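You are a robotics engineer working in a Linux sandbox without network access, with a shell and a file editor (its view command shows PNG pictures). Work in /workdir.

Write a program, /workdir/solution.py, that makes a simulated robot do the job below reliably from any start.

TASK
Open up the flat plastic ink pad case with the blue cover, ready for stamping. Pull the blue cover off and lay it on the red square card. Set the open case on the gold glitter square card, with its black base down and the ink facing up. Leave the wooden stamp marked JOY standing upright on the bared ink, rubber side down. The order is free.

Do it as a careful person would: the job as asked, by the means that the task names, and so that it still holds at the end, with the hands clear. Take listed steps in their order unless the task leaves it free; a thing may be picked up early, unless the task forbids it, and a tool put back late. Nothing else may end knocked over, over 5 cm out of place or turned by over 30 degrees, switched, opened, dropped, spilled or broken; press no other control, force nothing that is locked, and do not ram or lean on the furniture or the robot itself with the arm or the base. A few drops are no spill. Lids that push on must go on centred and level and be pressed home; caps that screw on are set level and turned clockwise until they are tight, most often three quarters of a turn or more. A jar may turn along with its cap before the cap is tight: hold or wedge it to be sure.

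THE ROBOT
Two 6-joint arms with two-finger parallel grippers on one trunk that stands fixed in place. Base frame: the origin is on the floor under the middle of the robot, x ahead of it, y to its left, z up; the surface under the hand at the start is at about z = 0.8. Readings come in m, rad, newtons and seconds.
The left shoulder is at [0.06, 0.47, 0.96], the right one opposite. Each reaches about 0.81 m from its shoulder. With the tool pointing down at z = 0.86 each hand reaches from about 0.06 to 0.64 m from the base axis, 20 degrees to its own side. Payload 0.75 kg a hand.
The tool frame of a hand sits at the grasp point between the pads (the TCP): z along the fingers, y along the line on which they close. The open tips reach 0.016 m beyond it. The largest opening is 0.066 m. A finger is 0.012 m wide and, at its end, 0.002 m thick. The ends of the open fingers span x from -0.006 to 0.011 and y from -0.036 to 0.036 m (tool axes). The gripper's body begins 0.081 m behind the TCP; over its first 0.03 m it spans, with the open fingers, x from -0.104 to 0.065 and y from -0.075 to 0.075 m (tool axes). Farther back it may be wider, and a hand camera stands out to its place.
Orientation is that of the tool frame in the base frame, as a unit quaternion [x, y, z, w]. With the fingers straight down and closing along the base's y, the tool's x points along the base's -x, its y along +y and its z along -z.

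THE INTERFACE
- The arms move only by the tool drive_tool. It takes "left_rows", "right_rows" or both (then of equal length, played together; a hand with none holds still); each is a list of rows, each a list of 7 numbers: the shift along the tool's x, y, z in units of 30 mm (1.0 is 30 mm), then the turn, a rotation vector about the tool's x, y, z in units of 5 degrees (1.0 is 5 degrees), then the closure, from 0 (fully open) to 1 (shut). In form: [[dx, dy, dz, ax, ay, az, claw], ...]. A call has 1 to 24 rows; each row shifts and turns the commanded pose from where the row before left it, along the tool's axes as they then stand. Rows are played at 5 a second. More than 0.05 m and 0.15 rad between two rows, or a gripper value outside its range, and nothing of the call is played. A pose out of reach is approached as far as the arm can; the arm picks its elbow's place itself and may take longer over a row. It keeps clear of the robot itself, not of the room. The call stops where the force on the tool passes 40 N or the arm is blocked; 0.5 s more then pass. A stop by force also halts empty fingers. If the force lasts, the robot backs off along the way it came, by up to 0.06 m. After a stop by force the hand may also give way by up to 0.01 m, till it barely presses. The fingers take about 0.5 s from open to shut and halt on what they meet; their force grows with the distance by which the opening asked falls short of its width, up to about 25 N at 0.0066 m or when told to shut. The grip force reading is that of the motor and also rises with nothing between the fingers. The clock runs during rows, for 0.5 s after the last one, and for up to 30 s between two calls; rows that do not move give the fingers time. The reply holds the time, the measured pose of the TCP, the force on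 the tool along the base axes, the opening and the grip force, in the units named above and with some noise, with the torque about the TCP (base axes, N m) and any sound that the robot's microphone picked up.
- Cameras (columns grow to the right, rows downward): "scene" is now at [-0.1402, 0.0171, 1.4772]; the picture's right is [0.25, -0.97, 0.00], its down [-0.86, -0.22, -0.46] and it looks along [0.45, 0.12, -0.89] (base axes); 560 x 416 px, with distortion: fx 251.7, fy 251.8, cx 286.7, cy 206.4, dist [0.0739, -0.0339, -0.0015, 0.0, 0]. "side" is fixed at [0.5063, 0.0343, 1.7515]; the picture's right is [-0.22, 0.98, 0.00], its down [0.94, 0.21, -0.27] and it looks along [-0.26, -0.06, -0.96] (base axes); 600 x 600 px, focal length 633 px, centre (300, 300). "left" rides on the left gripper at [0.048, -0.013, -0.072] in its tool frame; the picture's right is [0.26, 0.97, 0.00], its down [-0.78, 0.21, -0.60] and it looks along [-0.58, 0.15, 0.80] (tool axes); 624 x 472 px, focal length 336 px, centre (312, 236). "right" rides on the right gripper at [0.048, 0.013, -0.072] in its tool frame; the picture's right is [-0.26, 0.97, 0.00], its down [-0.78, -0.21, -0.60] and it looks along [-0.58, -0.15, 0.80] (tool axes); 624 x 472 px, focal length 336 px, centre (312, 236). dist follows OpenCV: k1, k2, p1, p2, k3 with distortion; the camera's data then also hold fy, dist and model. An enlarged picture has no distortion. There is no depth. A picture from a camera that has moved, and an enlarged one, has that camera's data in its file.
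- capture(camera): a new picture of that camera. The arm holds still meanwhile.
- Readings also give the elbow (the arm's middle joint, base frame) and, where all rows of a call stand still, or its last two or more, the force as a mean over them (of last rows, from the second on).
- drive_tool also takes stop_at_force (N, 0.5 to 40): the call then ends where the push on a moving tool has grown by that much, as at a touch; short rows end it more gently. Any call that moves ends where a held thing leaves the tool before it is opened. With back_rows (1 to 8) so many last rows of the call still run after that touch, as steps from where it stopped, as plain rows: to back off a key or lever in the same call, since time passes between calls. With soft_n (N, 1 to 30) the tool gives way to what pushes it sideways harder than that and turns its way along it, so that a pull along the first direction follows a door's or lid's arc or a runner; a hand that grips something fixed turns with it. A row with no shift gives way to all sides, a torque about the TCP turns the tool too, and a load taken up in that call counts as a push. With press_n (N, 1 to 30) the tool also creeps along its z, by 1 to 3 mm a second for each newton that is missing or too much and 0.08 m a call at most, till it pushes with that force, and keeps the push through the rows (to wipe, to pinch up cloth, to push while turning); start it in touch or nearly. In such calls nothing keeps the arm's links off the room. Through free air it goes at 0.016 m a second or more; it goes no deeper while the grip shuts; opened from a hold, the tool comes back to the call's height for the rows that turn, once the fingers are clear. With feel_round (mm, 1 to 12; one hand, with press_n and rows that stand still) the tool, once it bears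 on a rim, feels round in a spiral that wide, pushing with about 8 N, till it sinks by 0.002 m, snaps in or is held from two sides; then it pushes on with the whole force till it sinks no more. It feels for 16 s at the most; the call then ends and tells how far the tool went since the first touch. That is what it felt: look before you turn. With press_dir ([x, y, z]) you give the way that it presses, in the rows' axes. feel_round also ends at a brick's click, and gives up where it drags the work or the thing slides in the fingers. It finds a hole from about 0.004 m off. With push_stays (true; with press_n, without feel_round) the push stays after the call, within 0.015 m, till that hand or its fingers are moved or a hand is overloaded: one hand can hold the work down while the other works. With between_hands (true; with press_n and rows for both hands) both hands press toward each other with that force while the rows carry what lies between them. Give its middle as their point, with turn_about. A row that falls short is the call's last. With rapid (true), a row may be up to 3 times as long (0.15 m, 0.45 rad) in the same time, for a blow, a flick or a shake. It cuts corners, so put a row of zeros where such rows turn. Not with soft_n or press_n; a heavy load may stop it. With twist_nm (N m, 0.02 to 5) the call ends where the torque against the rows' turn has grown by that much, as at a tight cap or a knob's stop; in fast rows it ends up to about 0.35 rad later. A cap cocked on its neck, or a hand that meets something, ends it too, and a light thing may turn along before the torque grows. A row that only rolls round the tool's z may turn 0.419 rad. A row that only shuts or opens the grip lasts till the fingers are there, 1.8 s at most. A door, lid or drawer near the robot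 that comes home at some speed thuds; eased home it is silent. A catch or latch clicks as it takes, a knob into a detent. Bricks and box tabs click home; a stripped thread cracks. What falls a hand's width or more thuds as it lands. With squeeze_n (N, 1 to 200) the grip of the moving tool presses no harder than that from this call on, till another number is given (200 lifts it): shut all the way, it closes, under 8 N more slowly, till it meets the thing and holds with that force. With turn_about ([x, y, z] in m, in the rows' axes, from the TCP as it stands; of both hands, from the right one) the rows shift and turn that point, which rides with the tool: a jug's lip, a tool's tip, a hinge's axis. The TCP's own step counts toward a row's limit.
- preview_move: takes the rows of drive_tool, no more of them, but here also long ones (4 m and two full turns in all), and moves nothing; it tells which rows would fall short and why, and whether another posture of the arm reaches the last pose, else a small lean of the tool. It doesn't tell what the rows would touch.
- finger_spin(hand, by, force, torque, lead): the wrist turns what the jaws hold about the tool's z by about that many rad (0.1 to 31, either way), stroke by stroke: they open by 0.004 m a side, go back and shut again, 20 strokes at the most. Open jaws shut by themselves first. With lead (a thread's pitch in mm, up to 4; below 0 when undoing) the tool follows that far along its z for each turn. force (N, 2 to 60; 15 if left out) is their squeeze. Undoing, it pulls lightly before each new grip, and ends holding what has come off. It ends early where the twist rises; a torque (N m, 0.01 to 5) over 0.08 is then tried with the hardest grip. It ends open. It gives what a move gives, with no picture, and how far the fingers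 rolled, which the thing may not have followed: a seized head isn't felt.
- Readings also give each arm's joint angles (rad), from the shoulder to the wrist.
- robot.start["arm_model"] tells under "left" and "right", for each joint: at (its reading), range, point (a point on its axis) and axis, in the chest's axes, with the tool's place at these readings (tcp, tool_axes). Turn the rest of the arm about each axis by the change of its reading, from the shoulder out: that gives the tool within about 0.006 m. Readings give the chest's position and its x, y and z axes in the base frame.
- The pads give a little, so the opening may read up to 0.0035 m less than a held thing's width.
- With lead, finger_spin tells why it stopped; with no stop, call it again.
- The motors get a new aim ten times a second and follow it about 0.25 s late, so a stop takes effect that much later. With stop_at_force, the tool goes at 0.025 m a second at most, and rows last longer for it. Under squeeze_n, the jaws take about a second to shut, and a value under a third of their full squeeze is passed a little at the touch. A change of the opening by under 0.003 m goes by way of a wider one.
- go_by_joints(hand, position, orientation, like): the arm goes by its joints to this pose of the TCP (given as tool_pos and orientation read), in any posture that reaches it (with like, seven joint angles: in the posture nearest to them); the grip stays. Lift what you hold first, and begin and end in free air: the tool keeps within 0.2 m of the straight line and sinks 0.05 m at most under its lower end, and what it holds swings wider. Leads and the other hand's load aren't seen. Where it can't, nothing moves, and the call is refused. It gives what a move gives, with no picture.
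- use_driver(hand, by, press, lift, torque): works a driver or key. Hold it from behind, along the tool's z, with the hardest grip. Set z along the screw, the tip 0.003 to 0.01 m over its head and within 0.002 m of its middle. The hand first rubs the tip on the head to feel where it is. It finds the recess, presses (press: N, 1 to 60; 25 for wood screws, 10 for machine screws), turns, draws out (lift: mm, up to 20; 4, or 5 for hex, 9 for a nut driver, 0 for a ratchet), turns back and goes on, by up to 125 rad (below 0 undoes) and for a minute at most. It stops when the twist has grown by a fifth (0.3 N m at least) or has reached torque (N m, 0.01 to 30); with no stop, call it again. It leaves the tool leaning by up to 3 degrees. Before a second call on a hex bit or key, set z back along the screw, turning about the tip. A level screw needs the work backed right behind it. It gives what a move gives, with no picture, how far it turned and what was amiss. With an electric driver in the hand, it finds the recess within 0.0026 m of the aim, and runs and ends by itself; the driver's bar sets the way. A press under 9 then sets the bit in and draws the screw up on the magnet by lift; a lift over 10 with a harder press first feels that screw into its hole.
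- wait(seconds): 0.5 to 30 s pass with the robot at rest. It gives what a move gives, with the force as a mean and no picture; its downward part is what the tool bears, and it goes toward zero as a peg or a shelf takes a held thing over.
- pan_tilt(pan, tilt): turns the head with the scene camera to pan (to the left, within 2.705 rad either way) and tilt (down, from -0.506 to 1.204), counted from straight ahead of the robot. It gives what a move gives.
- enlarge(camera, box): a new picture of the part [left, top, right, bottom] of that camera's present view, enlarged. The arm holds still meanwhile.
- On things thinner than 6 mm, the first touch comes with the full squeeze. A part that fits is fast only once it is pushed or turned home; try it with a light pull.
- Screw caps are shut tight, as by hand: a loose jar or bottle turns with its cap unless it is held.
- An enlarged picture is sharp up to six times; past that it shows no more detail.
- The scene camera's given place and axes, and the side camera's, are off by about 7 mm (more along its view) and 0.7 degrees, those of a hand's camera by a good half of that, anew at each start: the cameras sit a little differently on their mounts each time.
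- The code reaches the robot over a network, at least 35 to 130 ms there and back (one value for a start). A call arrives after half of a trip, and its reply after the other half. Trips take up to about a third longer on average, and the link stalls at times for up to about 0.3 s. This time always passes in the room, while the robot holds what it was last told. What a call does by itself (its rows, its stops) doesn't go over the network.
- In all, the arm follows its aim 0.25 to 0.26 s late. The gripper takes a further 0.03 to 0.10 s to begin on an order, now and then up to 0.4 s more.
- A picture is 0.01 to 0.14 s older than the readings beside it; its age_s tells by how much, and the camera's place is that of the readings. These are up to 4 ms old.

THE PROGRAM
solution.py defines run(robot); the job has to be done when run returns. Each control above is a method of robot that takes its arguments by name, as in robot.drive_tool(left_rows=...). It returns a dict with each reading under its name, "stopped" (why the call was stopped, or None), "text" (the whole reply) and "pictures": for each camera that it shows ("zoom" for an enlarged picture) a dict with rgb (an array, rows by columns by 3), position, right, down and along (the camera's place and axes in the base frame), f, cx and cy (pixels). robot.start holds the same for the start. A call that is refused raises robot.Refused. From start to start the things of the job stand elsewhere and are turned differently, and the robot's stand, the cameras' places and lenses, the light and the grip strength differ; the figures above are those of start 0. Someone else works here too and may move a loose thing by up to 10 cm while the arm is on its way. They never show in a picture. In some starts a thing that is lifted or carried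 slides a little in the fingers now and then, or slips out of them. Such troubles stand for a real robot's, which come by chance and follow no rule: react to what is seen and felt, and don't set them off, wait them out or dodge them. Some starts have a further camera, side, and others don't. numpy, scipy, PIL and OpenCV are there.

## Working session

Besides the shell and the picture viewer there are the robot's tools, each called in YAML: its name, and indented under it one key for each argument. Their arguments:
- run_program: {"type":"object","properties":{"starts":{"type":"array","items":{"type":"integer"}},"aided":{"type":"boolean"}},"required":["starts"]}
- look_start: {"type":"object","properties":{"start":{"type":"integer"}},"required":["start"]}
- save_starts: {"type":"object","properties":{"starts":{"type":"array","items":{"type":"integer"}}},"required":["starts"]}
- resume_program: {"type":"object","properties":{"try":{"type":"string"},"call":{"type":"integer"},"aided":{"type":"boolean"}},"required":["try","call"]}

Start 0 reads:
t: 0.0
left_tool_pos: [0.3355, 0.1136, 1.0488]
left_orientation: [0.001, 1.0, 0.005, -0.004]
left_contact_force: [0.7, -0.7, -0.3]
left_moment: [-0.06, -0.02, -0.02]
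left_opening: 0.0659
left_gripper_force: 0.1
left_joint angles: [0.913, 0.332, 0.0, 1.159, 0.0, 1.665, 0.911]
left_elbow: [0.1539, 0.348, 1.2241]
right_tool_pos: [0.3435, -0.2384, 1.0968]
right_orientation: [0.0, 1.0, -0.004, -0.003]
right_contact_force: [0.2, 0.4, 0.8]
right_moment: [-0.02, -0.06, -0.02]
right_opening: 0.0659
right_gripper_force: 0.0
right_joint angles: [0.686, 0.037, 0.0, 1.403, 0.0, 1.71, 0.686]
right_elbow: [0.1149, -0.4251, 1.258]
chest position: [0.0, 0.0, 0.9598]
chest axes: [[1.0, -0.0002, 0.0], [0.0002, 1.0, 0.0], [0.0, 0.0, 1.0]]
head pan, tilt: [0.251, 1.089]
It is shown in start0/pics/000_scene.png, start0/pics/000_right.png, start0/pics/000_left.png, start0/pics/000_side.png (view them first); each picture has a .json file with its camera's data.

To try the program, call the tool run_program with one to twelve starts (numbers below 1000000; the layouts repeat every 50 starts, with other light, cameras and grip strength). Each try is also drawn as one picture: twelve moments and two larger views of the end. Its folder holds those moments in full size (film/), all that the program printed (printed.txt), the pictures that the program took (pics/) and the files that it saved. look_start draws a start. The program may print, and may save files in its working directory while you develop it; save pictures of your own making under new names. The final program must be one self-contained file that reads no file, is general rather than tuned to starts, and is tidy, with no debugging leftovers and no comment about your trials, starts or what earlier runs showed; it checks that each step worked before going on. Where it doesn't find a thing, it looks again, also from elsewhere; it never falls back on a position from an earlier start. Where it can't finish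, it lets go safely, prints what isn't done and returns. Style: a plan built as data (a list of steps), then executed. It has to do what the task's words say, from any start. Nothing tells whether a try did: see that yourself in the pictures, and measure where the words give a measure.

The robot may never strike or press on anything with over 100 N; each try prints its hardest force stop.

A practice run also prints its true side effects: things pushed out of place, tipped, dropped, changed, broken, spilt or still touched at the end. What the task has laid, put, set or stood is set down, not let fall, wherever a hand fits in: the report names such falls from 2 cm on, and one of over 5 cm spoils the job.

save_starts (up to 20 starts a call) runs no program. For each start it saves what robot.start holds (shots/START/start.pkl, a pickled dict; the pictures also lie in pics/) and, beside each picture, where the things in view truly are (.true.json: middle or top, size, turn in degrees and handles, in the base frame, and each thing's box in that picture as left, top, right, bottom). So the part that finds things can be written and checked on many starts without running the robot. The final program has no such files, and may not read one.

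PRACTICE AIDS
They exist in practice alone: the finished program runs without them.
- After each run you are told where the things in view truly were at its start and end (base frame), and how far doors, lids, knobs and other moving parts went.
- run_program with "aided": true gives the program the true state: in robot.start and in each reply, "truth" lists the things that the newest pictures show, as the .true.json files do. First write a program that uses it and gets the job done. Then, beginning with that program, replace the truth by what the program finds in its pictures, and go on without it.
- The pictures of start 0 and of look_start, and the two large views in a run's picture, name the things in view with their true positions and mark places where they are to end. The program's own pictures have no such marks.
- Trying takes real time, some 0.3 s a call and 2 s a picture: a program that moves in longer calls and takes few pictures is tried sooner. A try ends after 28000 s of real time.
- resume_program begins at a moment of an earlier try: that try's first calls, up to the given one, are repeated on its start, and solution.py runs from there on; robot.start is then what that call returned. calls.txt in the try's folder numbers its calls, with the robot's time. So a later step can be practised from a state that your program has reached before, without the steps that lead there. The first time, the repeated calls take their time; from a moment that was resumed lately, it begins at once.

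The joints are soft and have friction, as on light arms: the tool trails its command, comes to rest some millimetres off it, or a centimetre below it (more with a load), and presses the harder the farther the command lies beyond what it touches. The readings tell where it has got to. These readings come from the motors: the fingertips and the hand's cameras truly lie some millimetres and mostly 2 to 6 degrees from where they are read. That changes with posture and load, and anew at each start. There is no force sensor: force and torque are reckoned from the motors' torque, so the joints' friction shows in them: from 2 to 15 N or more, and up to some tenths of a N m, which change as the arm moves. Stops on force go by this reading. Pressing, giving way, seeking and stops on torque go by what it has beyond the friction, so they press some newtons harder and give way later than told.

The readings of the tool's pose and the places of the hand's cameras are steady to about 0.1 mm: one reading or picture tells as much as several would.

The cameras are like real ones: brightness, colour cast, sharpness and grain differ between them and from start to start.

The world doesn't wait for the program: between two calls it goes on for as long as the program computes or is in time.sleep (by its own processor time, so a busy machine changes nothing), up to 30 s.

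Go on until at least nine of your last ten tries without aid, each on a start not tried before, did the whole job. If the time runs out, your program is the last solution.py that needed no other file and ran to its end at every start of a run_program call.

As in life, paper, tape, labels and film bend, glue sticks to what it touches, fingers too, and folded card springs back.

```bash
cd /workdir; ls -laR . | head -50; cat start0/pics/*.json; nproc; free -g; python3 -c "import numpy, scipy, cv2, PIL; print(numpy.__version__, scipy.__version__, cv2.__version__, PIL.__version__)"
```

```text
.:
total 16
drwxr-xr-x  4 agent agent 4096 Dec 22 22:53 .
drwxr-xr-x 22 root  root  4096 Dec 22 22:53 ..
drwxr-xr-x  2 agent agent 4096 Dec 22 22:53 pics
drwxr-xr-x  3 agent agent 4096 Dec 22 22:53 start0

./pics:
total 8
drwxr-xr-x 2 agent agent 4096 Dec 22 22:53 .
drwxr-xr-x 4 agent agent 4096 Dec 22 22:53 ..

./start0:
total 12
drwxr-xr-x 3 agent agent 4096 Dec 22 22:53 .
drwxr-xr-x 4 agent agent 4096 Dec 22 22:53 ..
drwxr-xr-x 2 agent agent 4096 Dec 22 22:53 pics

./start0/pics:
total 1688
drwxr-xr-x 2 agent agent   4096 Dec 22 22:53 .
drwxr-xr-x 3 agent agent   4096 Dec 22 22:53 ..
-rw-r--r-- 1 agent agent    197 Jan  1  1970 000_left.json
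-rw-r--r-- 1 agent agent 479844 Jan  1  1970 000_left.png
-rw-r--r-- 1 agent agent    201 Jan  1  1970 000_right.json
-rw-r--r-- 1 agent agent 426652 Jan  1  1970 000_right.png
-rw-r--r-- 1 agent agent    275 Jan  1  1970 000_scene.json
-rw-r--r-- 1 agent agent 346223 Jan  1  1970 000_scene.png
-rw-r--r-- 1 agent agent    197 Jan  1  1970 000_side.json
-rw-r--r-- 1 agent agent 441278 Jan  1  1970 000_side.png
{"position": [0.2874, 0.0992, 1.1218], "right": [-0.2541, 0.9671, 0.0121], "down": [0.7795, 0.1974, 0.5945], "along": [0.5726, 0.1605, -0.804], "f": 335.6, "cx": 312.0, "cy": 236.0, "age_s": 0.029}{"position": [0.2959, -0.2254, 1.1699], "right": [0.2563, 0.9666, -0.0068], "down": [0.7785, -0.2022, 0.5941], "along": [0.5729, -0.1575, -0.8043], "f": 335.6, "cx": 312.0, "cy": 236.0, "age_s": 0.033}{"position": [-0.1402, 0.0171, 1.4772], "right": [0.2481, -0.9687, 0.0], "down": [-0.8582, -0.2198, -0.4639], "along": [0.4494, 0.1151, -0.8859], "f": 251.7, "cx": 286.7, "cy": 206.4, "fy": 251.8, "dist": [0.0739, -0.0339, -0.0015, 0.0, 0], "model": "radial", "age_s": 0.025}{"position": [0.5063, 0.0343, 1.7515], "right": [-0.2201, 0.9755, 0.0], "down": [0.9403, 0.2121, -0.2661], "along": [-0.2596, -0.0586, -0.9639], "f": 633.1, "cx": 300.0, "cy": 300.0, "age_s": 0.11}2
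               total        used        free      shared  buff/cache   available
Mem:               3           0           3           0           0           3
Swap:              0           0           0
2.3.5 1.16.1 4.12.0 12.3.0
```

View /workdir/start0/pics/000_scene.png

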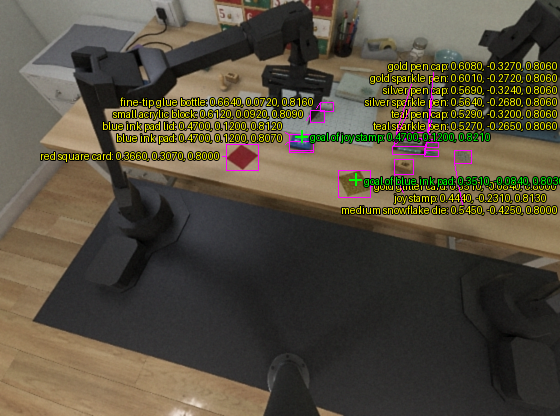

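View /workdir/start0/pics/000_right.png

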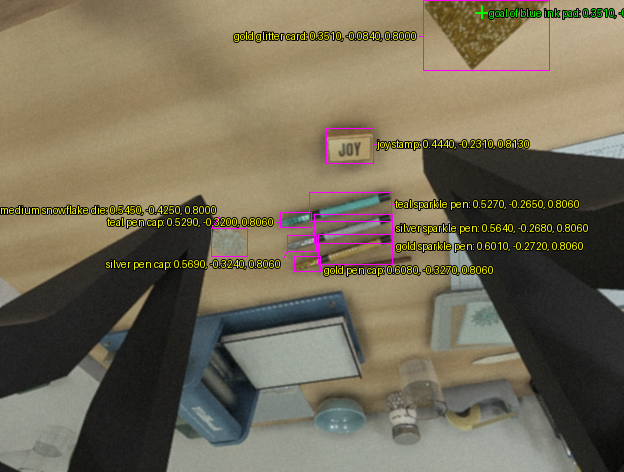

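View /workdir/start0/pics/000_left.png

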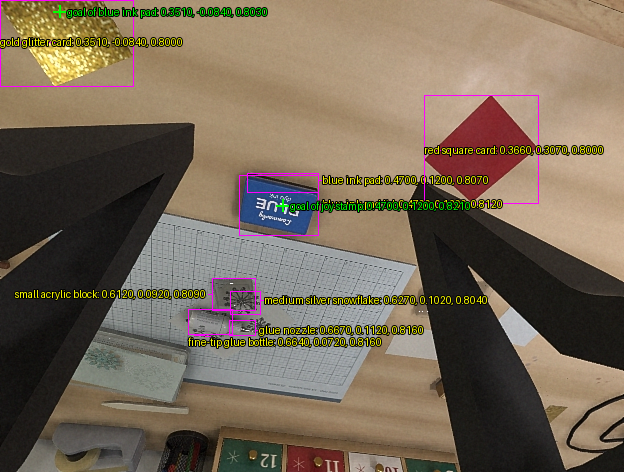

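View /workdir/start0/pics/000_side.png

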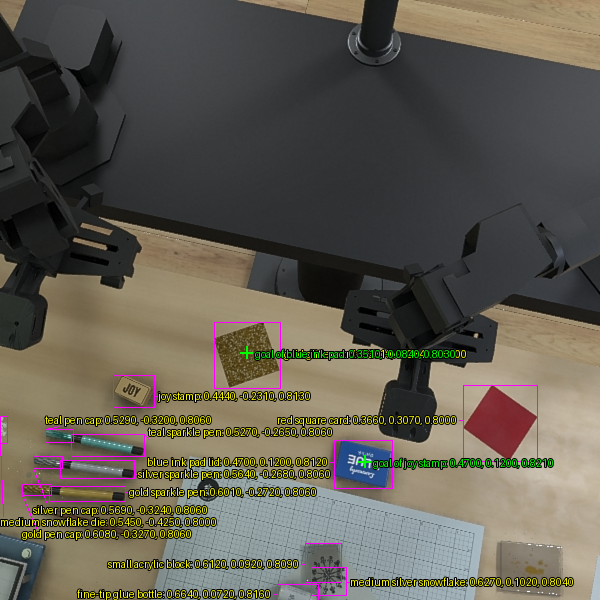

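save_starts:
  starts: [0,1,2,3,4,5,6,7,8,9,10,11,12,13,14,15,16,17,18,19]

```text
shots/0: start.pkl, pics/000_scene.true.json, pics/000_right.true.json, pics/000_left.true.json, pics/000_side.true.json
shots/1: start.pkl, pics/000_scene.true.json, pics/000_right.true.json, pics/000_left.true.json, pics/000_side.true.json
shots/2: start.pkl, pics/000_scene.true.json, pics/000_right.true.json, pics/000_left.true.json, pics/000_side.true.json
shots/3: start.pkl, pics/000_scene.true.json, pics/000_right.true.json, pics/000_left.true.json, pics/000_side.true.json
shots/4: start.pkl, pics/000_scene.true.json, pics/000_right.true.json, pics/000_left.true.json, pics/000_side.true.json
shots/5: start.pkl, pics/000_scene.true.json, pics/000_right.true.json, pics/000_left.true.json, pics/000_side.true.json
shots/6: start.pkl, pics/000_scene.true.json, pics/000_right.true.json, pics/000_left.true.json, pics/000_side.true.json
shots/7: start.pkl, pics/000_scene.true.json, pics/000_right.true.json, pics/000_left.true.json, pics/000_side.true.json
shots/8: start.pkl, pics/000_scene.true.json, pics/000_right.true.json, pics/000_left.true.json, pics/000_side.true.json
shots/9: start.pkl, pics/000_scene.true.json, pics/000_right.true.json, pics/000_left.true.json, pics/000_side.true.json
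shots/10: start.pkl, pics/000_scene.true.json, pics/000_right.true.json, pics/000_left.true.json, pics/000_side.true.json
shots/11: start.pkl, pics/000_scene.true.json, pics/000_right.true.json, pics/000_left.true.json, pics/000_side.true.json
shots/12: start.pkl, pics/000_scene.true.json, pics/000_right.true.json, pics/000_left.true.json, pics/000_side.true.json
shots/13: start.pkl, pics/000_scene.true.json, pics/000_right.true.json, pics/000_left.true.json, pics/000_side.true.json
shots/14: start.pkl, pics/000_scene.true.json, pics/000_right.true.json, pics/000_left.true.json, pics/000_side.true.json
shots/15: start.pkl, pics/000_scene.true.json, pics/000_right.true.json, pics/000_left.true.json, pics/000_side.true.json
shots/16: start.pkl, pics/000_scene.true.json, pics/000_right.true.json, pics/000_left.true.json, pics/000_side.true.json
shots/17: start.pkl, pics/000_scene.true.json, pics/000_right.true.json, pics/000_left.true.json, pics/000_side.true.json
shots/18: start.pkl, pics/000_scene.true.json, pics/000_right.true.json, pics/000_left.true.json, pics/000_side.true.json
shots/19: start.pkl, pics/000_scene.true.json, pics/000_right.true.json, pics/000_left.true.json, pics/000_side.true.json
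```

```bash
cd /workdir; ls shots/1/pics; cat shots/0/pics/000_side.true.json; echo; python3 -c "
import pickle
s=pickle.load(open('shots/0/start.pkl','rb'))
for k,v in s.items():
    if k=='pictures':
        for c,p in v.items(): print(c,{a:(b if a!='rgb' else b.shape) for a,b in p.items()})
    else: print(k,repr(v))
"
```

```text
000_left.json
000_left.png
000_left.true.json
000_right.json
000_right.png
000_right.true.json
000_scene.json
000_scene.png
000_scene.true.json
000_side.json
000_side.png
000_side.true.json
{"time_s": 0.0, "things": [{"name": "blue ink pad", "centre": [0.47, 0.12, 0.807], "size": [0.075, 0.052, 0.014], "yaw": -90.0, "tilt": 0, "foot_top_z": [0.8, 0.813]}, {"name": "red square card", "centre": [0.366, 0.307, 0.8], "size": [0.08, 0.08, 0.0], "yaw": 66.0, "tilt": 0, "foot_top_z": [0.8, 0.8], "box": [463, 385, 537, 461]}, {"name": "gold glitter card", "centre": [0.351, -0.084, 0.8], "size": [0.08, 0.08, 0.0], "yaw": -148.0, "tilt": 0, "foot_top_z": [0.8, 0.8], "box": [214, 322, 280, 388]}, {"name": "joy stamp", "centre": [0.444, -0.231, 0.813], "size": [0.05, 0.03, 0.026], "yaw": 79.0, "tilt": 0, "foot_top_z": [0.8, 0.826], "box": [113, 375, 154, 407]}, {"name": "blue ink pad lid", "centre": [0.47, 0.12, 0.812], "size": [0.075, 0.052, 0.011], "yaw": -90.0, "tilt": 0, "foot_top_z": [0.807, 0.818], "box": [334, 440, 392, 488]}, {"name": "teal sparkle pen", "centre": [0.527, -0.265, 0.806], "size": [0.011, 0.011, 0.139], "yaw": 92.0, "tilt": 90, "foot_top_z": [0.8, 0.811], "box": [71, 434, 144, 456]}, {"name": "teal pen cap", "centre": [0.529, -0.32, 0.806], "size": [0.011, 0.011, 0.04], "yaw": 92.0, "tilt": 90, "foot_top_z": [0.8, 0.811], "box": [45, 429, 73, 442]}, {"name": "silver sparkle pen", "centre": [0.564, -0.268, 0.806], "size": [0.011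, 0.011, 0.139], "yaw": 95.0, "tilt": 90, "foot_top_z": [0.8, 0.811], "box": [60, 460, 134, 478]}, {"name": "small acrylic block", "centre": [0.612, 0.092, 0.809], "size": [0.048, 0.048, 0.01], "yaw": -75.0, "tilt": 0, "foot_top_z": [0.804, 0.814], "box": [305, 543, 341, 582]}, {"name": "silver pen cap", "centre": [0.569, -0.324, 0.806], "size": [0.011, 0.011, 0.04], "yaw": 95.0, "tilt": 90, "foot_top_z": [0.8, 0.811], "box": [33, 456, 62, 468]}, {"name": "medium silver snowflake", "centre": [0.627, 0.102, 0.804], "size": [0.05, 0.05, 0.0], "yaw": -88.0, "tilt": 0, "foot_top_z": [0.804, 0.804], "box": [311, 567, 346, 595]}, {"name": "gold sparkle pen", "centre": [0.601, -0.272, 0.806], "size": [0.011, 0.011, 0.139], "yaw": 98.0, "tilt": 90, "foot_top_z": [0.8, 0.811], "box": [49, 486, 125, 501]}, {"name": "medium snowflake die", "centre": [0.545, -0.425, 0.8], "size": [0.052, 0.052, 0.001], "yaw": -90.0, "tilt": 0, "foot_top_z": [0.8, 0.801], "box": [0, 416, 7, 443]}, {"name": "gold pen cap", "centre": [0.608, -0.327, 0.806], "size": [0.011, 0.011, 0.04], "yaw": 98.0, "tilt": 90, "foot_top_z": [0.8, 0.811], "box": [22, 484, 51, 495]}, {"name": "glue nozzle", "centre": [0.667, 0.112, 0.816], "size": [0.018, 0.018, 0.033], "yaw": -5.0, "tilt": 90, "foot_top_z": [0.807, 0.825]}, {"name": "fine-tip glue bottle", "centre": [0.664, 0.072, 0.816], "size": [0.024, 0.024, 0.061], "yaw": -5.0, "tilt": 90, "foot_top_z": [0.804, 0.828], "box": [277, 584, 318, 600]}]}
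stopped None
text 't: 0.0\nleft_tool_pos: [0.3355, 0.1136, 1.0488]\nleft_orientation: [0.001, 1.0, 0.005, -0.004]\nleft_contact_force: [0.7, -0.7, -0.3]\nleft_moment: [-0.06, -0.02, -0.02]\nleft_opening: 0.0659\nleft_gripper_force: 0.1\nleft_joint angles: [0.913, 0.332, 0.0, 1.159, 0.0, 1.665, 0.911]\nleft_elbow: [0.1539, 0.348, 1.2241]\nright_tool_pos: [0.3435, -0.2384, 1.0968]\nright_orientation: [0.0, 1.0, -0.004, -0.003]\nright_contact_force: [0.2, 0.4, 0.8]\nright_moment: [-0.02, -0.06, -0.02]\nright_opening: 0.0659\nright_gripper_force: 0.0\nright_joint angles: [0.686, 0.037, 0.0, 1.403, 0.0, 1.71, 0.686]\nright_elbow: [0.1149, -0.4251, 1.258]\nchest position: [0.0, 0.0, 0.9598]\nchest axes: [[1.0, -0.0002, 0.0], [0.0002, 1.0, 0.0], [0.0, 0.0, 1.0]]\nhead pan, tilt: [0.251, 1.089]'
t 0.0
left_tool_pos [0.3355, 0.1136, 1.0488]
left_orientation [0.001, 1.0, 0.005, -0.004]
left_contact_force [0.7, -0.7, -0.3]
left_moment [-0.06, -0.02, -0.02]
left_opening 0.0659
left_gripper_force 0.1
left_joint angles [0.913, 0.332, 0.0, 1.159, 0.0, 1.665, 0.911]
left_elbow [0.1539, 0.348, 1.2241]
right_tool_pos [0.3435, -0.2384, 1.0968]
right_orientation [0.0, 1.0, -0.004, -0.003]
right_contact_force [0.2, 0.4, 0.8]
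right_moment [-0.02, -0.06, -0.02]
right_opening 0.0659
right_gripper_force 0.0
right_joint angles [0.686, 0.037, 0.0, 1.403, 0.0, 1.71, 0.686]
right_elbow [0.1149, -0.4251, 1.258]
chest position [0.0, 0.0, 0.9598]
chest axes [[1.0, -0.0002, 0.0], [0.0002, 1.0, 0.0], [0.0, 0.0, 1.0]]
head pan, tilt [0.251, 1.089]
scene {'position': array([-0.1402,  0.0171,  1.4772]), 'right': array([ 0.2481, -0.9687,  0.    ]), 'down': array([-0.8582, -0.2198, -0.4639]), 'along': array([ 0.4494,  0.1151, -0.8859]), 'f': 251.7, 'cx': 286.7, 'cy': 206.4, 'fy': 251.8, 'dist': array([ 0.0739, -0.0339, -0.0015,  0.    ,  0.    ]), 'model': 'radial', 'age_s': 0.025, 'rgb': (416, 560, 3)}
right {'position': array([ 0.2959, -0.2254,  1.1699]), 'right': array([ 0.2563,  0.9666, -0.0068]), 'down': array([ 0.7785, -0.2022,  0.5941]), 'along': array([ 0.5729, -0.1575, -0.8043]), 'f': 335.6, 'cx': 312.0, 'cy': 236.0, 'age_s': 0.033, 'rgb': (472, 624, 3)}
left {'position': array([0.2874, 0.0992, 1.1218]), 'right': array([-0.2541,  0.9671,  0.0121]), 'down': array([0.7795, 0.1974, 0.5945]), 'along': array([ 0.5726,  0.1605, -0.804 ]), 'f': 335.6, 'cx': 312.0, 'cy': 236.0, 'age_s': 0.029, 'rgb': (472, 624, 3)}
side {'position': array([0.5063, 0.0343, 1.7515]), 'right': array([-0.2201,  0.9755,  0.    ]), 'down': array([ 0.9403,  0.2121, -0.2661]), 'along': array([-0.2596, -0.0586, -0.9639]), 'f': 633.1, 'cx': 300.0, 'cy': 300.0, 'age_s': 0.11, 'rgb': (600, 600, 3)}
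arm_model {'left': {'at': [0.91298, 0.33126, 0.0, 1.15872, -0.00052, 1.66452, 0.91019], 'range': [[-3.05433, 3.05433], [-1.81514, 1.22173], [0.0, 0.0], [0.03491, 3.10669], [-3.05433, 3.05433], [-1.8326, 2.19911], [-3.05433, 3.05433]], 'point': [[0.06, 0.47, -0.048], [0.06, 0.47, 0.0], [0.06, 0.47, 0.0], [0.1541, 0.3482, 0.2643], [0.2759, 0.1905, 0.2805], [0.3369, 0.1116, 0.2886], [0.3361, 0.1127, 0.1838]], 'axis': [[0.0, 0.0, -1.0], [0.7913, 0.6114, 0.0], [0.0, 0.0, 0.0], [0.7913, 0.6114, 0.0], [-0.6094, 0.7888, -0.0808], [0.7913, 0.6114, 0.0006], [0.0074, -0.0105, 0.9999]], 'slides': [False, False, False, False, False, False, False], 'tcp': [0.3355, 0.1137, 0.0888], 'tool_axes': [[-1.0, 0.0019, 0.0066], [0.002, 0.9999, 0.0105], [-0.0066, 0.0105, -0.9999]]}, 'right': {'at': [0.68574, 0.037, 0.0, 1.40359, -0.0007, 1.71007, 0.68522], 'range': [[-3.05433, 3.05433], [-1.81514, 1.22173], [0.0, 0.0], [0.03491, 3.10669], [-3.05433, 3.05433], [-1.8326, 2.19911], [-3.05433, 3.05433]], 'point': [[0.06, -0.47, -0.0481], [0.06, -0.47, 0.0], [0.06, -0.47, 0.0], [0.1147, -0.4253, 0.2976], [0.2681, -0.2997, 0.3236], [0.3449, -0.2369, 0.3365], [0.3442, -0.2376, 0.2318]], 'axis': [[0.0, 0.0, 1.0], [-0.6332, 0.774, 0.0], [0.0, 0.0, 0.0], [-0.6332, 0.774, 0.0], [0.7674, 0.6278, 0.1298], [-0.6331, 0.774, -0.0007], [-0.0066, -0.0062, -1.0]], 'slides': [False, False, False, False, False, False, False], 'tcp': [0.3437, -0.2382, 0.1368], 'tool_axes': [[-1.0, 0.0004, 0.0058], [0.0004, 1.0, -0.0062], [-0.0058, -0.0062, -1.0]]}}
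```

```bash
cd /workdir; cat > tab.py <<'E'
import pickle,json,glob,sys
for n in map(int,sys.argv[1:]):
    s=pickle.load(open(f'shots/{n}/start.pkl','rb'))
    th={}
    for f in glob.glob(f'shots/{n}/pics/*.true.json'):
        for t in json.load(open(f))['things']: th[t['name']]=t
    print(n,list(s['pictures']), s['left_tool_pos'], s['right_tool_pos'], s['head pan, tilt'], s['chest position'])
    for k in ['blue ink pad','blue ink pad lid','red square card','gold glitter card','joy stamp']:
        t=th.get(k)
        print('   ',k,t and (t['centre'],t['size'],t['yaw'],t['tilt'],t['foot_top_z']))
    print('    others:',[k for k in th if k not in ['blue ink pad','blue ink pad lid','red square card','gold glitter card','joy stamp']])
E
python3 tab.py $(seq 0 19)
```

```text
0 ['scene', 'right', 'left', 'side'] [0.3355, 0.1136, 1.0488] [0.3435, -0.2384, 1.0968] [0.251, 1.089] [0.0, 0.0, 0.9598]
    blue ink pad ([0.47, 0.12, 0.807], [0.075, 0.052, 0.014], -90.0, 0, [0.8, 0.813])
    blue ink pad lid ([0.47, 0.12, 0.812], [0.075, 0.052, 0.011], -90.0, 0, [0.807, 0.818])
    red square card ([0.366, 0.307, 0.8], [0.08, 0.08, 0.0], 66.0, 0, [0.8, 0.8])
    gold glitter card ([0.351, -0.084, 0.8], [0.08, 0.08, 0.0], -148.0, 0, [0.8, 0.8])
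    joy stamp ([0.444, -0.231, 0.813], [0.05, 0.03, 0.026], 79.0, 0, [0.8, 0.826])
    others: ['teal sparkle pen', 'teal pen cap', 'silver sparkle pen', 'small acrylic block', 'silver pen cap', 'medium silver snowflake', 'gold sparkle pen', 'medium snowflake die', 'gold pen cap', 'glue nozzle', 'fine-tip glue bottle']
1 ['scene', 'right', 'left', 'side'] [0.3469, 0.0742, 1.0254] [0.3156, -0.1605, 1.0483] [0.119, 1.009] [0.0, -0.0001, 0.9598]
    blue ink pad ([0.42, 0.07, 0.807], [0.075, 0.052, 0.014], -90.0, 0, [0.8, 0.813])
    blue ink pad lid ([0.42, 0.07, 0.812], [0.075, 0.052, 0.011], -90.0, 0, [0.807, 0.818])
    red square card ([0.367, 0.188, 0.8], [0.08, 0.08, 0.0], 31.0, 0, [0.8, 0.8])
    gold glitter card ([0.389, -0.075, 0.8], [0.08, 0.08, 0.0], 138.0, 0, [0.8, 0.8])
    joy stamp ([0.291, -0.108, 0.813], [0.05, 0.03, 0.026], 112.0, 0, [0.8, 0.826])
    others: ['small acrylic block', 'medium silver snowflake', 'teal sparkle pen', 'glue nozzle', 'silver sparkle pen', 'fine-tip glue bottle', 'small silver snowflake', 'white card panel', 'grid paper pad', 'teal pen cap', 'large acrylic block']
2 ['scene', 'right', 'left', 'side'] [0.2762, 0.0889, 1.0577] [0.3115, -0.1695, 1.0929] [0.073, 0.834] [0.0, -0.0001, 0.9599]
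    blue ink pad ([0.42, 0.07, 0.807], [0.075, 0.052, 0.014], -90.0, 0, [0.8, 0.813])
    blue ink pad lid ([0.42, 0.07, 0.812], [0.075, 0.052, 0.011], -90.0, 0, [0.807, 0.818])
    red square card ([0.305, 0.23, 0.8], [0.08, 0.08, 0.0], 24.0, 0, [0.8, 0.8])
    gold glitter card ([0.387, -0.061, 0.8], [0.08, 0.08, 0.0], -83.0, 0, [0.8, 0.8])
    joy stamp ([0.298, -0.122, 0.813], [0.05, 0.03, 0.026], -169.0, 0, [0.8, 0.826])
    others: ['teal sparkle pen', 'silver sparkle pen', 'small acrylic block', 'teal pen cap', 'medium silver snowflake', 'gold sparkle pen', 'large acrylic block', 'silver pen cap', 'glue nozzle', 'fine-tip glue bottle', 'wax picker']
3 ['scene', 'right', 'left', 'side'] [0.3938, 0.14, 0.9761] [0.3447, -0.2377, 1.0905] [0.183, 0.805] [-0.0002, -0.0, 0.96]
    blue ink pad ([0.42, 0.07, 0.807], [0.075, 0.052, 0.014], -90.0, 0, [0.8, 0.813])
    blue ink pad lid ([0.42, 0.07, 0.812], [0.075, 0.052, 0.011], -90.0, 0, [0.807, 0.818])
    red square card ([0.316, 0.133, 0.8], [0.08, 0.08, 0.0], 150.0, 0, [0.8, 0.8])
    gold glitter card ([0.335, -0.088, 0.8], [0.08, 0.08, 0.0], -1.0, 0, [0.8, 0.8])
    joy stamp ([0.44, -0.168, 0.813], [0.05, 0.03, 0.026], -102.0, 0, [0.8, 0.826])
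    others: ['small acrylic block', 'medium silver snowflake', 'large acrylic block', 'glue nozzle', 'small silver snowflake', 'white card panel', 'fine-tip glue bottle', 'grid paper pad', 'large silver snowflake', 'teal sparkle pen', 'cream note card']
4 ['scene', 'right', 'left', 'side'] [0.3505, 0.0511, 0.9754] [0.3666, -0.2661, 1.0982] [0.077, 0.803] [-0.0001, -0.0, 0.9599]
    blue ink pad ([0.42, 0.07, 0.807], [0.075, 0.052, 0.014], -90.0, 0, [0.8, 0.813])
    blue ink pad lid ([0.42, 0.07, 0.812], [0.075, 0.052, 0.011], -90.0, 0, [0.807, 0.818])
    red square card ([0.285, 0.188, 0.8], [0.08, 0.08, 0.0], 73.0, 0, [0.8, 0.8])
    gold glitter card ([0.379, -0.057, 0.8], [0.08, 0.08, 0.0], 37.0, 0, [0.8, 0.8])
    joy stamp ([0.335, -0.26, 0.813], [0.05, 0.03, 0.026], 149.0, 0, [0.8, 0.826])
    others: ['small acrylic block', 'medium silver snowflake', 'fine-tip glue bottle', 'glue nozzle', 'teal sparkle pen', 'white card panel', 'small silver snowflake', 'grid paper pad', 'silver sparkle pen', 'teal pen cap', 'large silver snowflake']
5 ['scene', 'right', 'left', 'side'] [0.2836, 0.0594, 1.047] [0.3098, -0.1722, 1.0876] [-0.138, 1.037] [-0.0001, 0.0001, 0.9601]
    blue ink pad ([0.47, 0.07, 0.807], [0.075, 0.052, 0.014], -90.0, 0, [0.8, 0.813])
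    blue ink pad lid ([0.47, 0.07, 0.812], [0.075, 0.052, 0.011], -90.0, 0, [0.807, 0.818])
    red square card ([0.392, 0.228, 0.8], [0.08, 0.08, 0.0], 33.0, 0, [0.8, 0.8])
    gold glitter card ([0.391, -0.061, 0.8], [0.08, 0.08, 0.0], 78.0, 0, [0.8, 0.8])
    joy stamp ([0.466, -0.196, 0.813], [0.05, 0.03, 0.026], 38.0, 0, [0.8, 0.826])
    others: ['teal sparkle pen', 'silver sparkle pen', 'small acrylic block', 'teal pen cap', 'medium silver snowflake', 'gold sparkle pen', 'silver pen cap', 'wax picker']
6 ['scene', 'right', 'left', 'side'] [0.2829, 0.0667, 1.0636] [0.3459, -0.305, 1.0258] [0.002, 0.887] [-0.0001, -0.0, 0.9599]
    blue ink pad ([0.42, 0.07, 0.807], [0.075, 0.052, 0.014], -90.0, 0, [0.8, 0.813])
    blue ink pad lid ([0.42, 0.07, 0.812], [0.075, 0.052, 0.011], -90.0, 0, [0.807, 0.818])
    red square card ([0.385, 0.193, 0.8], [0.08, 0.08, 0.0], -109.0, 0, [0.8, 0.8])
    gold glitter card ([0.295, -0.109, 0.8], [0.08, 0.08, 0.0], -54.0, 0, [0.8, 0.8])
    joy stamp ([0.307, -0.222, 0.813], [0.05, 0.03, 0.026], 103.0, 0, [0.8, 0.826])
    others: ['teal sparkle pen', 'teal pen cap', 'silver sparkle pen', 'silver pen cap', 'gold sparkle pen', 'gold pen cap', 'medium snowflake die', 'wax picker', 'small acrylic block', 'medium silver snowflake', 'die press crank']
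7 ['scene', 'right', 'left', 'side'] [0.3422, 0.0906, 0.9762] [0.3144, -0.1626, 1.0721] [0.049, 0.724] [0.0002, -0.0, 0.96]
    blue ink pad ([0.47, 0.07, 0.807], [0.075, 0.052, 0.014], -90.0, 0, [0.8, 0.813])
    blue ink pad lid ([0.47, 0.07, 0.812], [0.075, 0.052, 0.011], -90.0, 0, [0.807, 0.818])
    red square card ([0.359, 0.229, 0.8], [0.08, 0.08, 0.0], -127.0, 0, [0.8, 0.8])
    gold glitter card ([0.363, -0.014, 0.8], [0.08, 0.08, 0.0], -120.0, 0, [0.8, 0.8])
    joy stamp ([0.454, -0.212, 0.813], [0.05, 0.03, 0.026], 94.0, 0, [0.8, 0.826])
    others: ['small acrylic block', 'medium silver snowflake', 'large acrylic block', 'glue nozzle', 'teal sparkle pen', 'fine-tip glue bottle', 'small silver snowflake', 'white card panel', 'grid paper pad', 'silver sparkle pen', 'large silver snowflake']
8 ['scene', 'right', 'left', 'side'] [0.3514, 0.0425, 0.9744] [0.4075, -0.3362, 1.0031] [0.021, 1.1] [0.0001, 0.0, 0.96]
    blue ink pad ([0.42, 0.07, 0.807], [0.075, 0.052, 0.014], -90.0, 0, [0.8, 0.813])
    blue ink pad lid ([0.42, 0.07, 0.812], [0.075, 0.052, 0.011], -90.0, 0, [0.807, 0.818])
    red square card ([0.336, 0.29, 0.8], [0.08, 0.08, 0.0], 132.0, 0, [0.8, 0.8])
    gold glitter card ([0.377, -0.091, 0.8], [0.08, 0.08, 0.0], -54.0, 0, [0.8, 0.8])
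    joy stamp ([0.423, -0.256, 0.813], [0.05, 0.03, 0.026], 120.0, 0, [0.8, 0.826])
    others: ['teal sparkle pen', 'teal pen cap', 'silver sparkle pen', 'silver pen cap', 'gold sparkle pen', 'gold pen cap', 'medium snowflake die', 'small acrylic block', 'wax picker', 'medium silver snowflake', 'fine-tip glue bottle']
9 ['scene', 'right', 'left', 'side'] [0.3444, 0.0829, 1.0348] [0.4484, -0.3153, 0.9982] [0.038, 0.944] [0.0001, 0.0001, 0.9599]
    blue ink pad ([0.47, 0.02, 0.807], [0.075, 0.052, 0.014], -90.0, 0, [0.8, 0.813])
    blue ink pad lid ([0.47, 0.02, 0.812], [0.075, 0.052, 0.011], -90.0, 0, [0.807, 0.818])
    red square card ([0.387, 0.16, 0.8], [0.08, 0.08, 0.0], 67.0, 0, [0.8, 0.8])
    gold glitter card ([0.385, -0.11, 0.8], [0.08, 0.08, 0.0], 81.0, 0, [0.8, 0.8])
    joy stamp ([0.415, -0.257, 0.813], [0.05, 0.03, 0.026], -61.0, 0, [0.8, 0.826])
    others: ['teal sparkle pen', 'silver sparkle pen', 'teal pen cap', 'gold sparkle pen', 'silver pen cap', 'wax picker', 'gold pen cap', 'medium snowflake die', 'small acrylic block', 'large acrylic block', 'medium silver snowflake']
10 ['scene', 'right', 'left', 'side'] [0.3522, 0.0405, 1.0242] [0.3406, -0.2439, 1.0949] [-0.169, 1.044] [0.0001, -0.0, 0.9601]
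    blue ink pad ([0.47, 0.02, 0.807], [0.075, 0.052, 0.014], -90.0, 0, [0.8, 0.813])
    blue ink pad lid ([0.47, 0.02, 0.812], [0.075, 0.052, 0.011], -90.0, 0, [0.807, 0.818])
    red square card ([0.38, 0.19, 0.8], [0.08, 0.08, 0.0], -29.0, 0, [0.8, 0.8])
    gold glitter card ([0.405, -0.108, 0.8], [0.08, 0.08, 0.0], -79.0, 0, [0.8, 0.8])
    joy stamp ([0.358, -0.284, 0.813], [0.05, 0.03, 0.026], -105.0, 0, [0.8, 0.826])
    others: ['small acrylic block', 'medium silver snowflake', 'teal sparkle pen', 'large acrylic block', 'glue nozzle', 'fine-tip glue bottle', 'silver sparkle pen', 'small silver snowflake', 'white card panel', 'teal pen cap', 'grid paper pad']
11 ['scene', 'right', 'left', 'side'] [0.3719, 0.1913, 1.0056] [0.3175, -0.1565, 1.0656] [0.089, 0.883] [0.0, -0.0001, 0.96]
    blue ink pad ([0.47, 0.12, 0.807], [0.075, 0.052, 0.014], -90.0, 0, [0.8, 0.813])
    blue ink pad lid ([0.47, 0.12, 0.812], [0.075, 0.052, 0.011], -90.0, 0, [0.807, 0.818])
    red square card ([0.346, 0.274, 0.8], [0.08, 0.08, 0.0], -42.0, 0, [0.8, 0.8])
    gold glitter card ([0.467, -0.097, 0.8], [0.08, 0.08, 0.0], 8.0, 0, [0.8, 0.8])
    joy stamp ([0.358, -0.058, 0.813], [0.05, 0.03, 0.026], 8.0, 0, [0.8, 0.826])
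    others: ['small acrylic block', 'large acrylic block', 'medium silver snowflake', 'teal sparkle pen', 'glue nozzle', 'small silver snowflake', 'fine-tip glue bottle', 'white card panel', 'grid paper pad', 'silver sparkle pen', 'teal pen cap']
12 ['scene', 'right', 'left', 'side'] [0.3481, 0.0632, 0.9754] [0.2619, -0.1245, 1.0772] [0.082, 1.061] [-0.0, 0.0001, 0.9603]
    blue ink pad ([0.42, 0.07, 0.807], [0.075, 0.052, 0.014], -90.0, 0, [0.8, 0.813])
    blue ink pad lid ([0.42, 0.07, 0.812], [0.075, 0.052, 0.011], -90.0, 0, [0.807, 0.818])
    red square card ([0.391, 0.248, 0.8], [0.08, 0.08, 0.0], -125.0, 0, [0.8, 0.8])
    gold glitter card ([0.369, -0.055, 0.8], [0.08, 0.08, 0.0], -40.0, 0, [0.8, 0.8])
    joy stamp ([0.339, -0.16, 0.813], [0.05, 0.03, 0.026], -151.0, 0, [0.8, 0.826])
    others: ['small acrylic block', 'medium silver snowflake', 'fine-tip glue bottle', 'glue nozzle', 'white card panel', 'small silver snowflake', 'grid paper pad', 'large silver snowflake', 'large acrylic block', 'teal sparkle pen', 'silver sparkle pen']
13 ['scene', 'right', 'left', 'side'] [0.3458, 0.0779, 1.0145] [0.4308, -0.2774, 1.0249] [0.122, 0.838] [0.0001, -0.0001, 0.9599]
    blue ink pad ([0.47, 0.07, 0.807], [0.075, 0.052, 0.014], -90.0, 0, [0.8, 0.813])
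    blue ink pad lid ([0.47, 0.07, 0.812], [0.075, 0.052, 0.011], -90.0, 0, [0.807, 0.818])
    red square card ([0.392, 0.265, 0.8], [0.08, 0.08, 0.0], -5.0, 0, [0.8, 0.8])
    gold glitter card ([0.333, -0.076, 0.8], [0.08, 0.08, 0.0], -84.0, 0, [0.8, 0.8])
    joy stamp ([0.442, -0.28, 0.813], [0.05, 0.03, 0.026], -139.0, 0, [0.8, 0.826])
    others: ['teal sparkle pen', 'silver sparkle pen', 'teal pen cap', 'silver pen cap', 'gold sparkle pen', 'gold pen cap', 'wax picker', 'medium snowflake die', 'small acrylic block', 'medium silver snowflake', 'glue nozzle']
14 ['scene', 'right', 'left', 'side'] [0.3455, 0.0794, 1.0418] [0.2611, -0.1258, 1.0785] [0.136, 1.087] [-0.0002, 0.0, 0.96]
    blue ink pad ([0.42, 0.07, 0.807], [0.075, 0.052, 0.014], -90.0, 0, [0.8, 0.813])
    blue ink pad lid ([0.42, 0.07, 0.812], [0.075, 0.052, 0.011], -90.0, 0, [0.807, 0.818])
    red square card ([0.396, 0.251, 0.8], [0.08, 0.08, 0.0], -76.0, 0, [0.8, 0.8])
    gold glitter card ([0.277, -0.028, 0.8], [0.08, 0.08, 0.0], -142.0, 0, [0.8, 0.8])
    joy stamp ([0.443, -0.155, 0.813], [0.05, 0.03, 0.026], -98.0, 0, [0.8, 0.826])
    others: ['small acrylic block', 'medium silver snowflake', 'glue nozzle', 'fine-tip glue bottle', 'small silver snowflake', 'white card panel', 'grid paper pad', 'large acrylic block', 'large silver snowflake', 'teal sparkle pen', 'silver sparkle pen']
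15 ['scene', 'right', 'left', 'side'] [0.3388, 0.1032, 1.0307] [0.3397, -0.2451, 1.0898] [0.244, 1.091] [0.0001, 0.0001, 0.9598]
    blue ink pad ([0.42, 0.07, 0.807], [0.075, 0.052, 0.014], -90.0, 0, [0.8, 0.813])
    blue ink pad lid ([0.42, 0.07, 0.812], [0.075, 0.052, 0.011], -90.0, 0, [0.807, 0.818])
    red square card ([0.374, 0.21, 0.8], [0.08, 0.08, 0.0], -142.0, 0, [0.8, 0.8])
    gold glitter card ([0.357, -0.046, 0.8], [0.08, 0.08, 0.0], 103.0, 0, [0.8, 0.8])
    joy stamp ([0.387, -0.207, 0.813], [0.05, 0.03, 0.026], 9.0, 0, [0.8, 0.826])
    others: ['small acrylic block', 'teal sparkle pen', 'medium silver snowflake', 'silver sparkle pen', 'teal pen cap', 'large acrylic block', 'glue nozzle', 'fine-tip glue bottle', 'small silver snowflake', 'gold sparkle pen', 'silver pen cap']
16 ['scene', 'right', 'left', 'side'] [0.3267, 0.1368, 1.0057] [0.3323, -0.1231, 1.0145] [0.087, 0.892] [-0.0002, -0.0001, 0.96]
    blue ink pad ([0.42, 0.17, 0.807], [0.075, 0.052, 0.014], -90.0, 0, [0.8, 0.813])
    blue ink pad lid ([0.42, 0.17, 0.812], [0.075, 0.052, 0.011], -90.0, 0, [0.807, 0.818])
    red square card ([0.38, 0.386, 0.8], [0.08, 0.08, 0.0], -130.0, 0, [0.8, 0.8])
    gold glitter card ([0.381, 0.026, 0.8], [0.08, 0.08, 0.0], -37.0, 0, [0.8, 0.8])
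    joy stamp ([0.43, -0.182, 0.813], [0.05, 0.03, 0.026], 129.0, 0, [0.8, 0.826])
    others: ['teal sparkle pen', 'silver sparkle pen', 'teal pen cap', 'small acrylic block', 'gold sparkle pen', 'medium silver snowflake', 'silver pen cap', 'wax picker', 'fine-tip glue bottle', 'glue nozzle', 'gold pen cap']
17 ['scene', 'right', 'left', 'side'] [0.2665, 0.1167, 1.0877] [0.2653, -0.1153, 1.0805] [0.126, 0.778] [0.0001, 0.0, 0.9602]
    blue ink pad ([0.42, 0.07, 0.807], [0.075, 0.052, 0.014], -90.0, 0, [0.8, 0.813])
    blue ink pad lid ([0.42, 0.07, 0.812], [0.075, 0.052, 0.011], -90.0, 0, [0.807, 0.818])
    red square card ([0.395, 0.253, 0.8], [0.08, 0.08, 0.0], -46.0, 0, [0.8, 0.8])
    gold glitter card ([0.326, -0.015, 0.8], [0.08, 0.08, 0.0], -157.0, 0, [0.8, 0.8])
    joy stamp ([0.355, -0.123, 0.813], [0.05, 0.03, 0.026], -41.0, 0, [0.8, 0.826])
    others: ['teal sparkle pen', 'silver sparkle pen', 'small acrylic block', 'large acrylic block', 'medium silver snowflake', 'teal pen cap', 'gold sparkle pen']
18 ['scene', 'right', 'left', 'side'] [0.2698, 0.1068, 1.0667] [0.371, -0.1935, 1.0216] [0.086, 0.951] [0.0, 0.0, 0.9599]
    blue ink pad ([0.42, 0.07, 0.807], [0.075, 0.052, 0.014], -90.0, 0, [0.8, 0.813])
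    blue ink pad lid ([0.42, 0.07, 0.812], [0.075, 0.052, 0.011], -90.0, 0, [0.807, 0.818])
    red square card ([0.344, 0.261, 0.8], [0.08, 0.08, 0.0], -23.0, 0, [0.8, 0.8])
    gold glitter card ([0.36, -0.043, 0.8], [0.08, 0.08, 0.0], 163.0, 0, [0.8, 0.8])
    joy stamp ([0.394, -0.154, 0.813], [0.05, 0.03, 0.026], 94.0, 0, [0.8, 0.826])
    others: ['teal sparkle pen', 'silver sparkle pen', 'teal pen cap', 'gold sparkle pen', 'silver pen cap', 'wax picker', 'gold pen cap', 'small acrylic block', 'fine-tip glue bottle', 'medium snowflake die', 'medium silver snowflake']
19 ['scene', 'right', 'left', 'side'] [0.3335, 0.1205, 1.0129] [0.3078, -0.1762, 1.0585] [0.105, 0.976] [0.0, 0.0001, 0.9601]
    blue ink pad ([0.42, 0.07, 0.807], [0.075, 0.052, 0.014], -90.0, 0, [0.8, 0.813])
    blue ink pad lid ([0.42, 0.07, 0.812], [0.075, 0.052, 0.011], -90.0, 0, [0.807, 0.818])
    red square card ([0.394, 0.347, 0.8], [0.08, 0.08, 0.0], -157.0, 0, [0.8, 0.8])
    gold glitter card ([0.383, -0.032, 0.8], [0.08, 0.08, 0.0], 100.0, 0, [0.8, 0.8])
    joy stamp ([0.297, -0.127, 0.813], [0.05, 0.03, 0.026], -167.0, 0, [0.8, 0.826])
    others: ['small acrylic block', 'medium silver snowflake', 'teal sparkle pen', 'large acrylic block', 'silver sparkle pen', 'glue nozzle', 'small silver snowflake', 'fine-tip glue bottle', 'white card panel', 'teal pen cap', 'grid paper pad']
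```

```bash
cd /workdir; python3 -c "
from PIL import Image
W=Image.new('RGB',(624*3,472*3))
for i,n in enumerate([1,3,4]):
  for j,c in enumerate(['left','right','scene']):
    W.paste(Image.open(f'shots/{n}/pics/000_{c}.png'),(624*j,472*i))
W.save('pics/m1.png')
"
```

```text
(no output)
```

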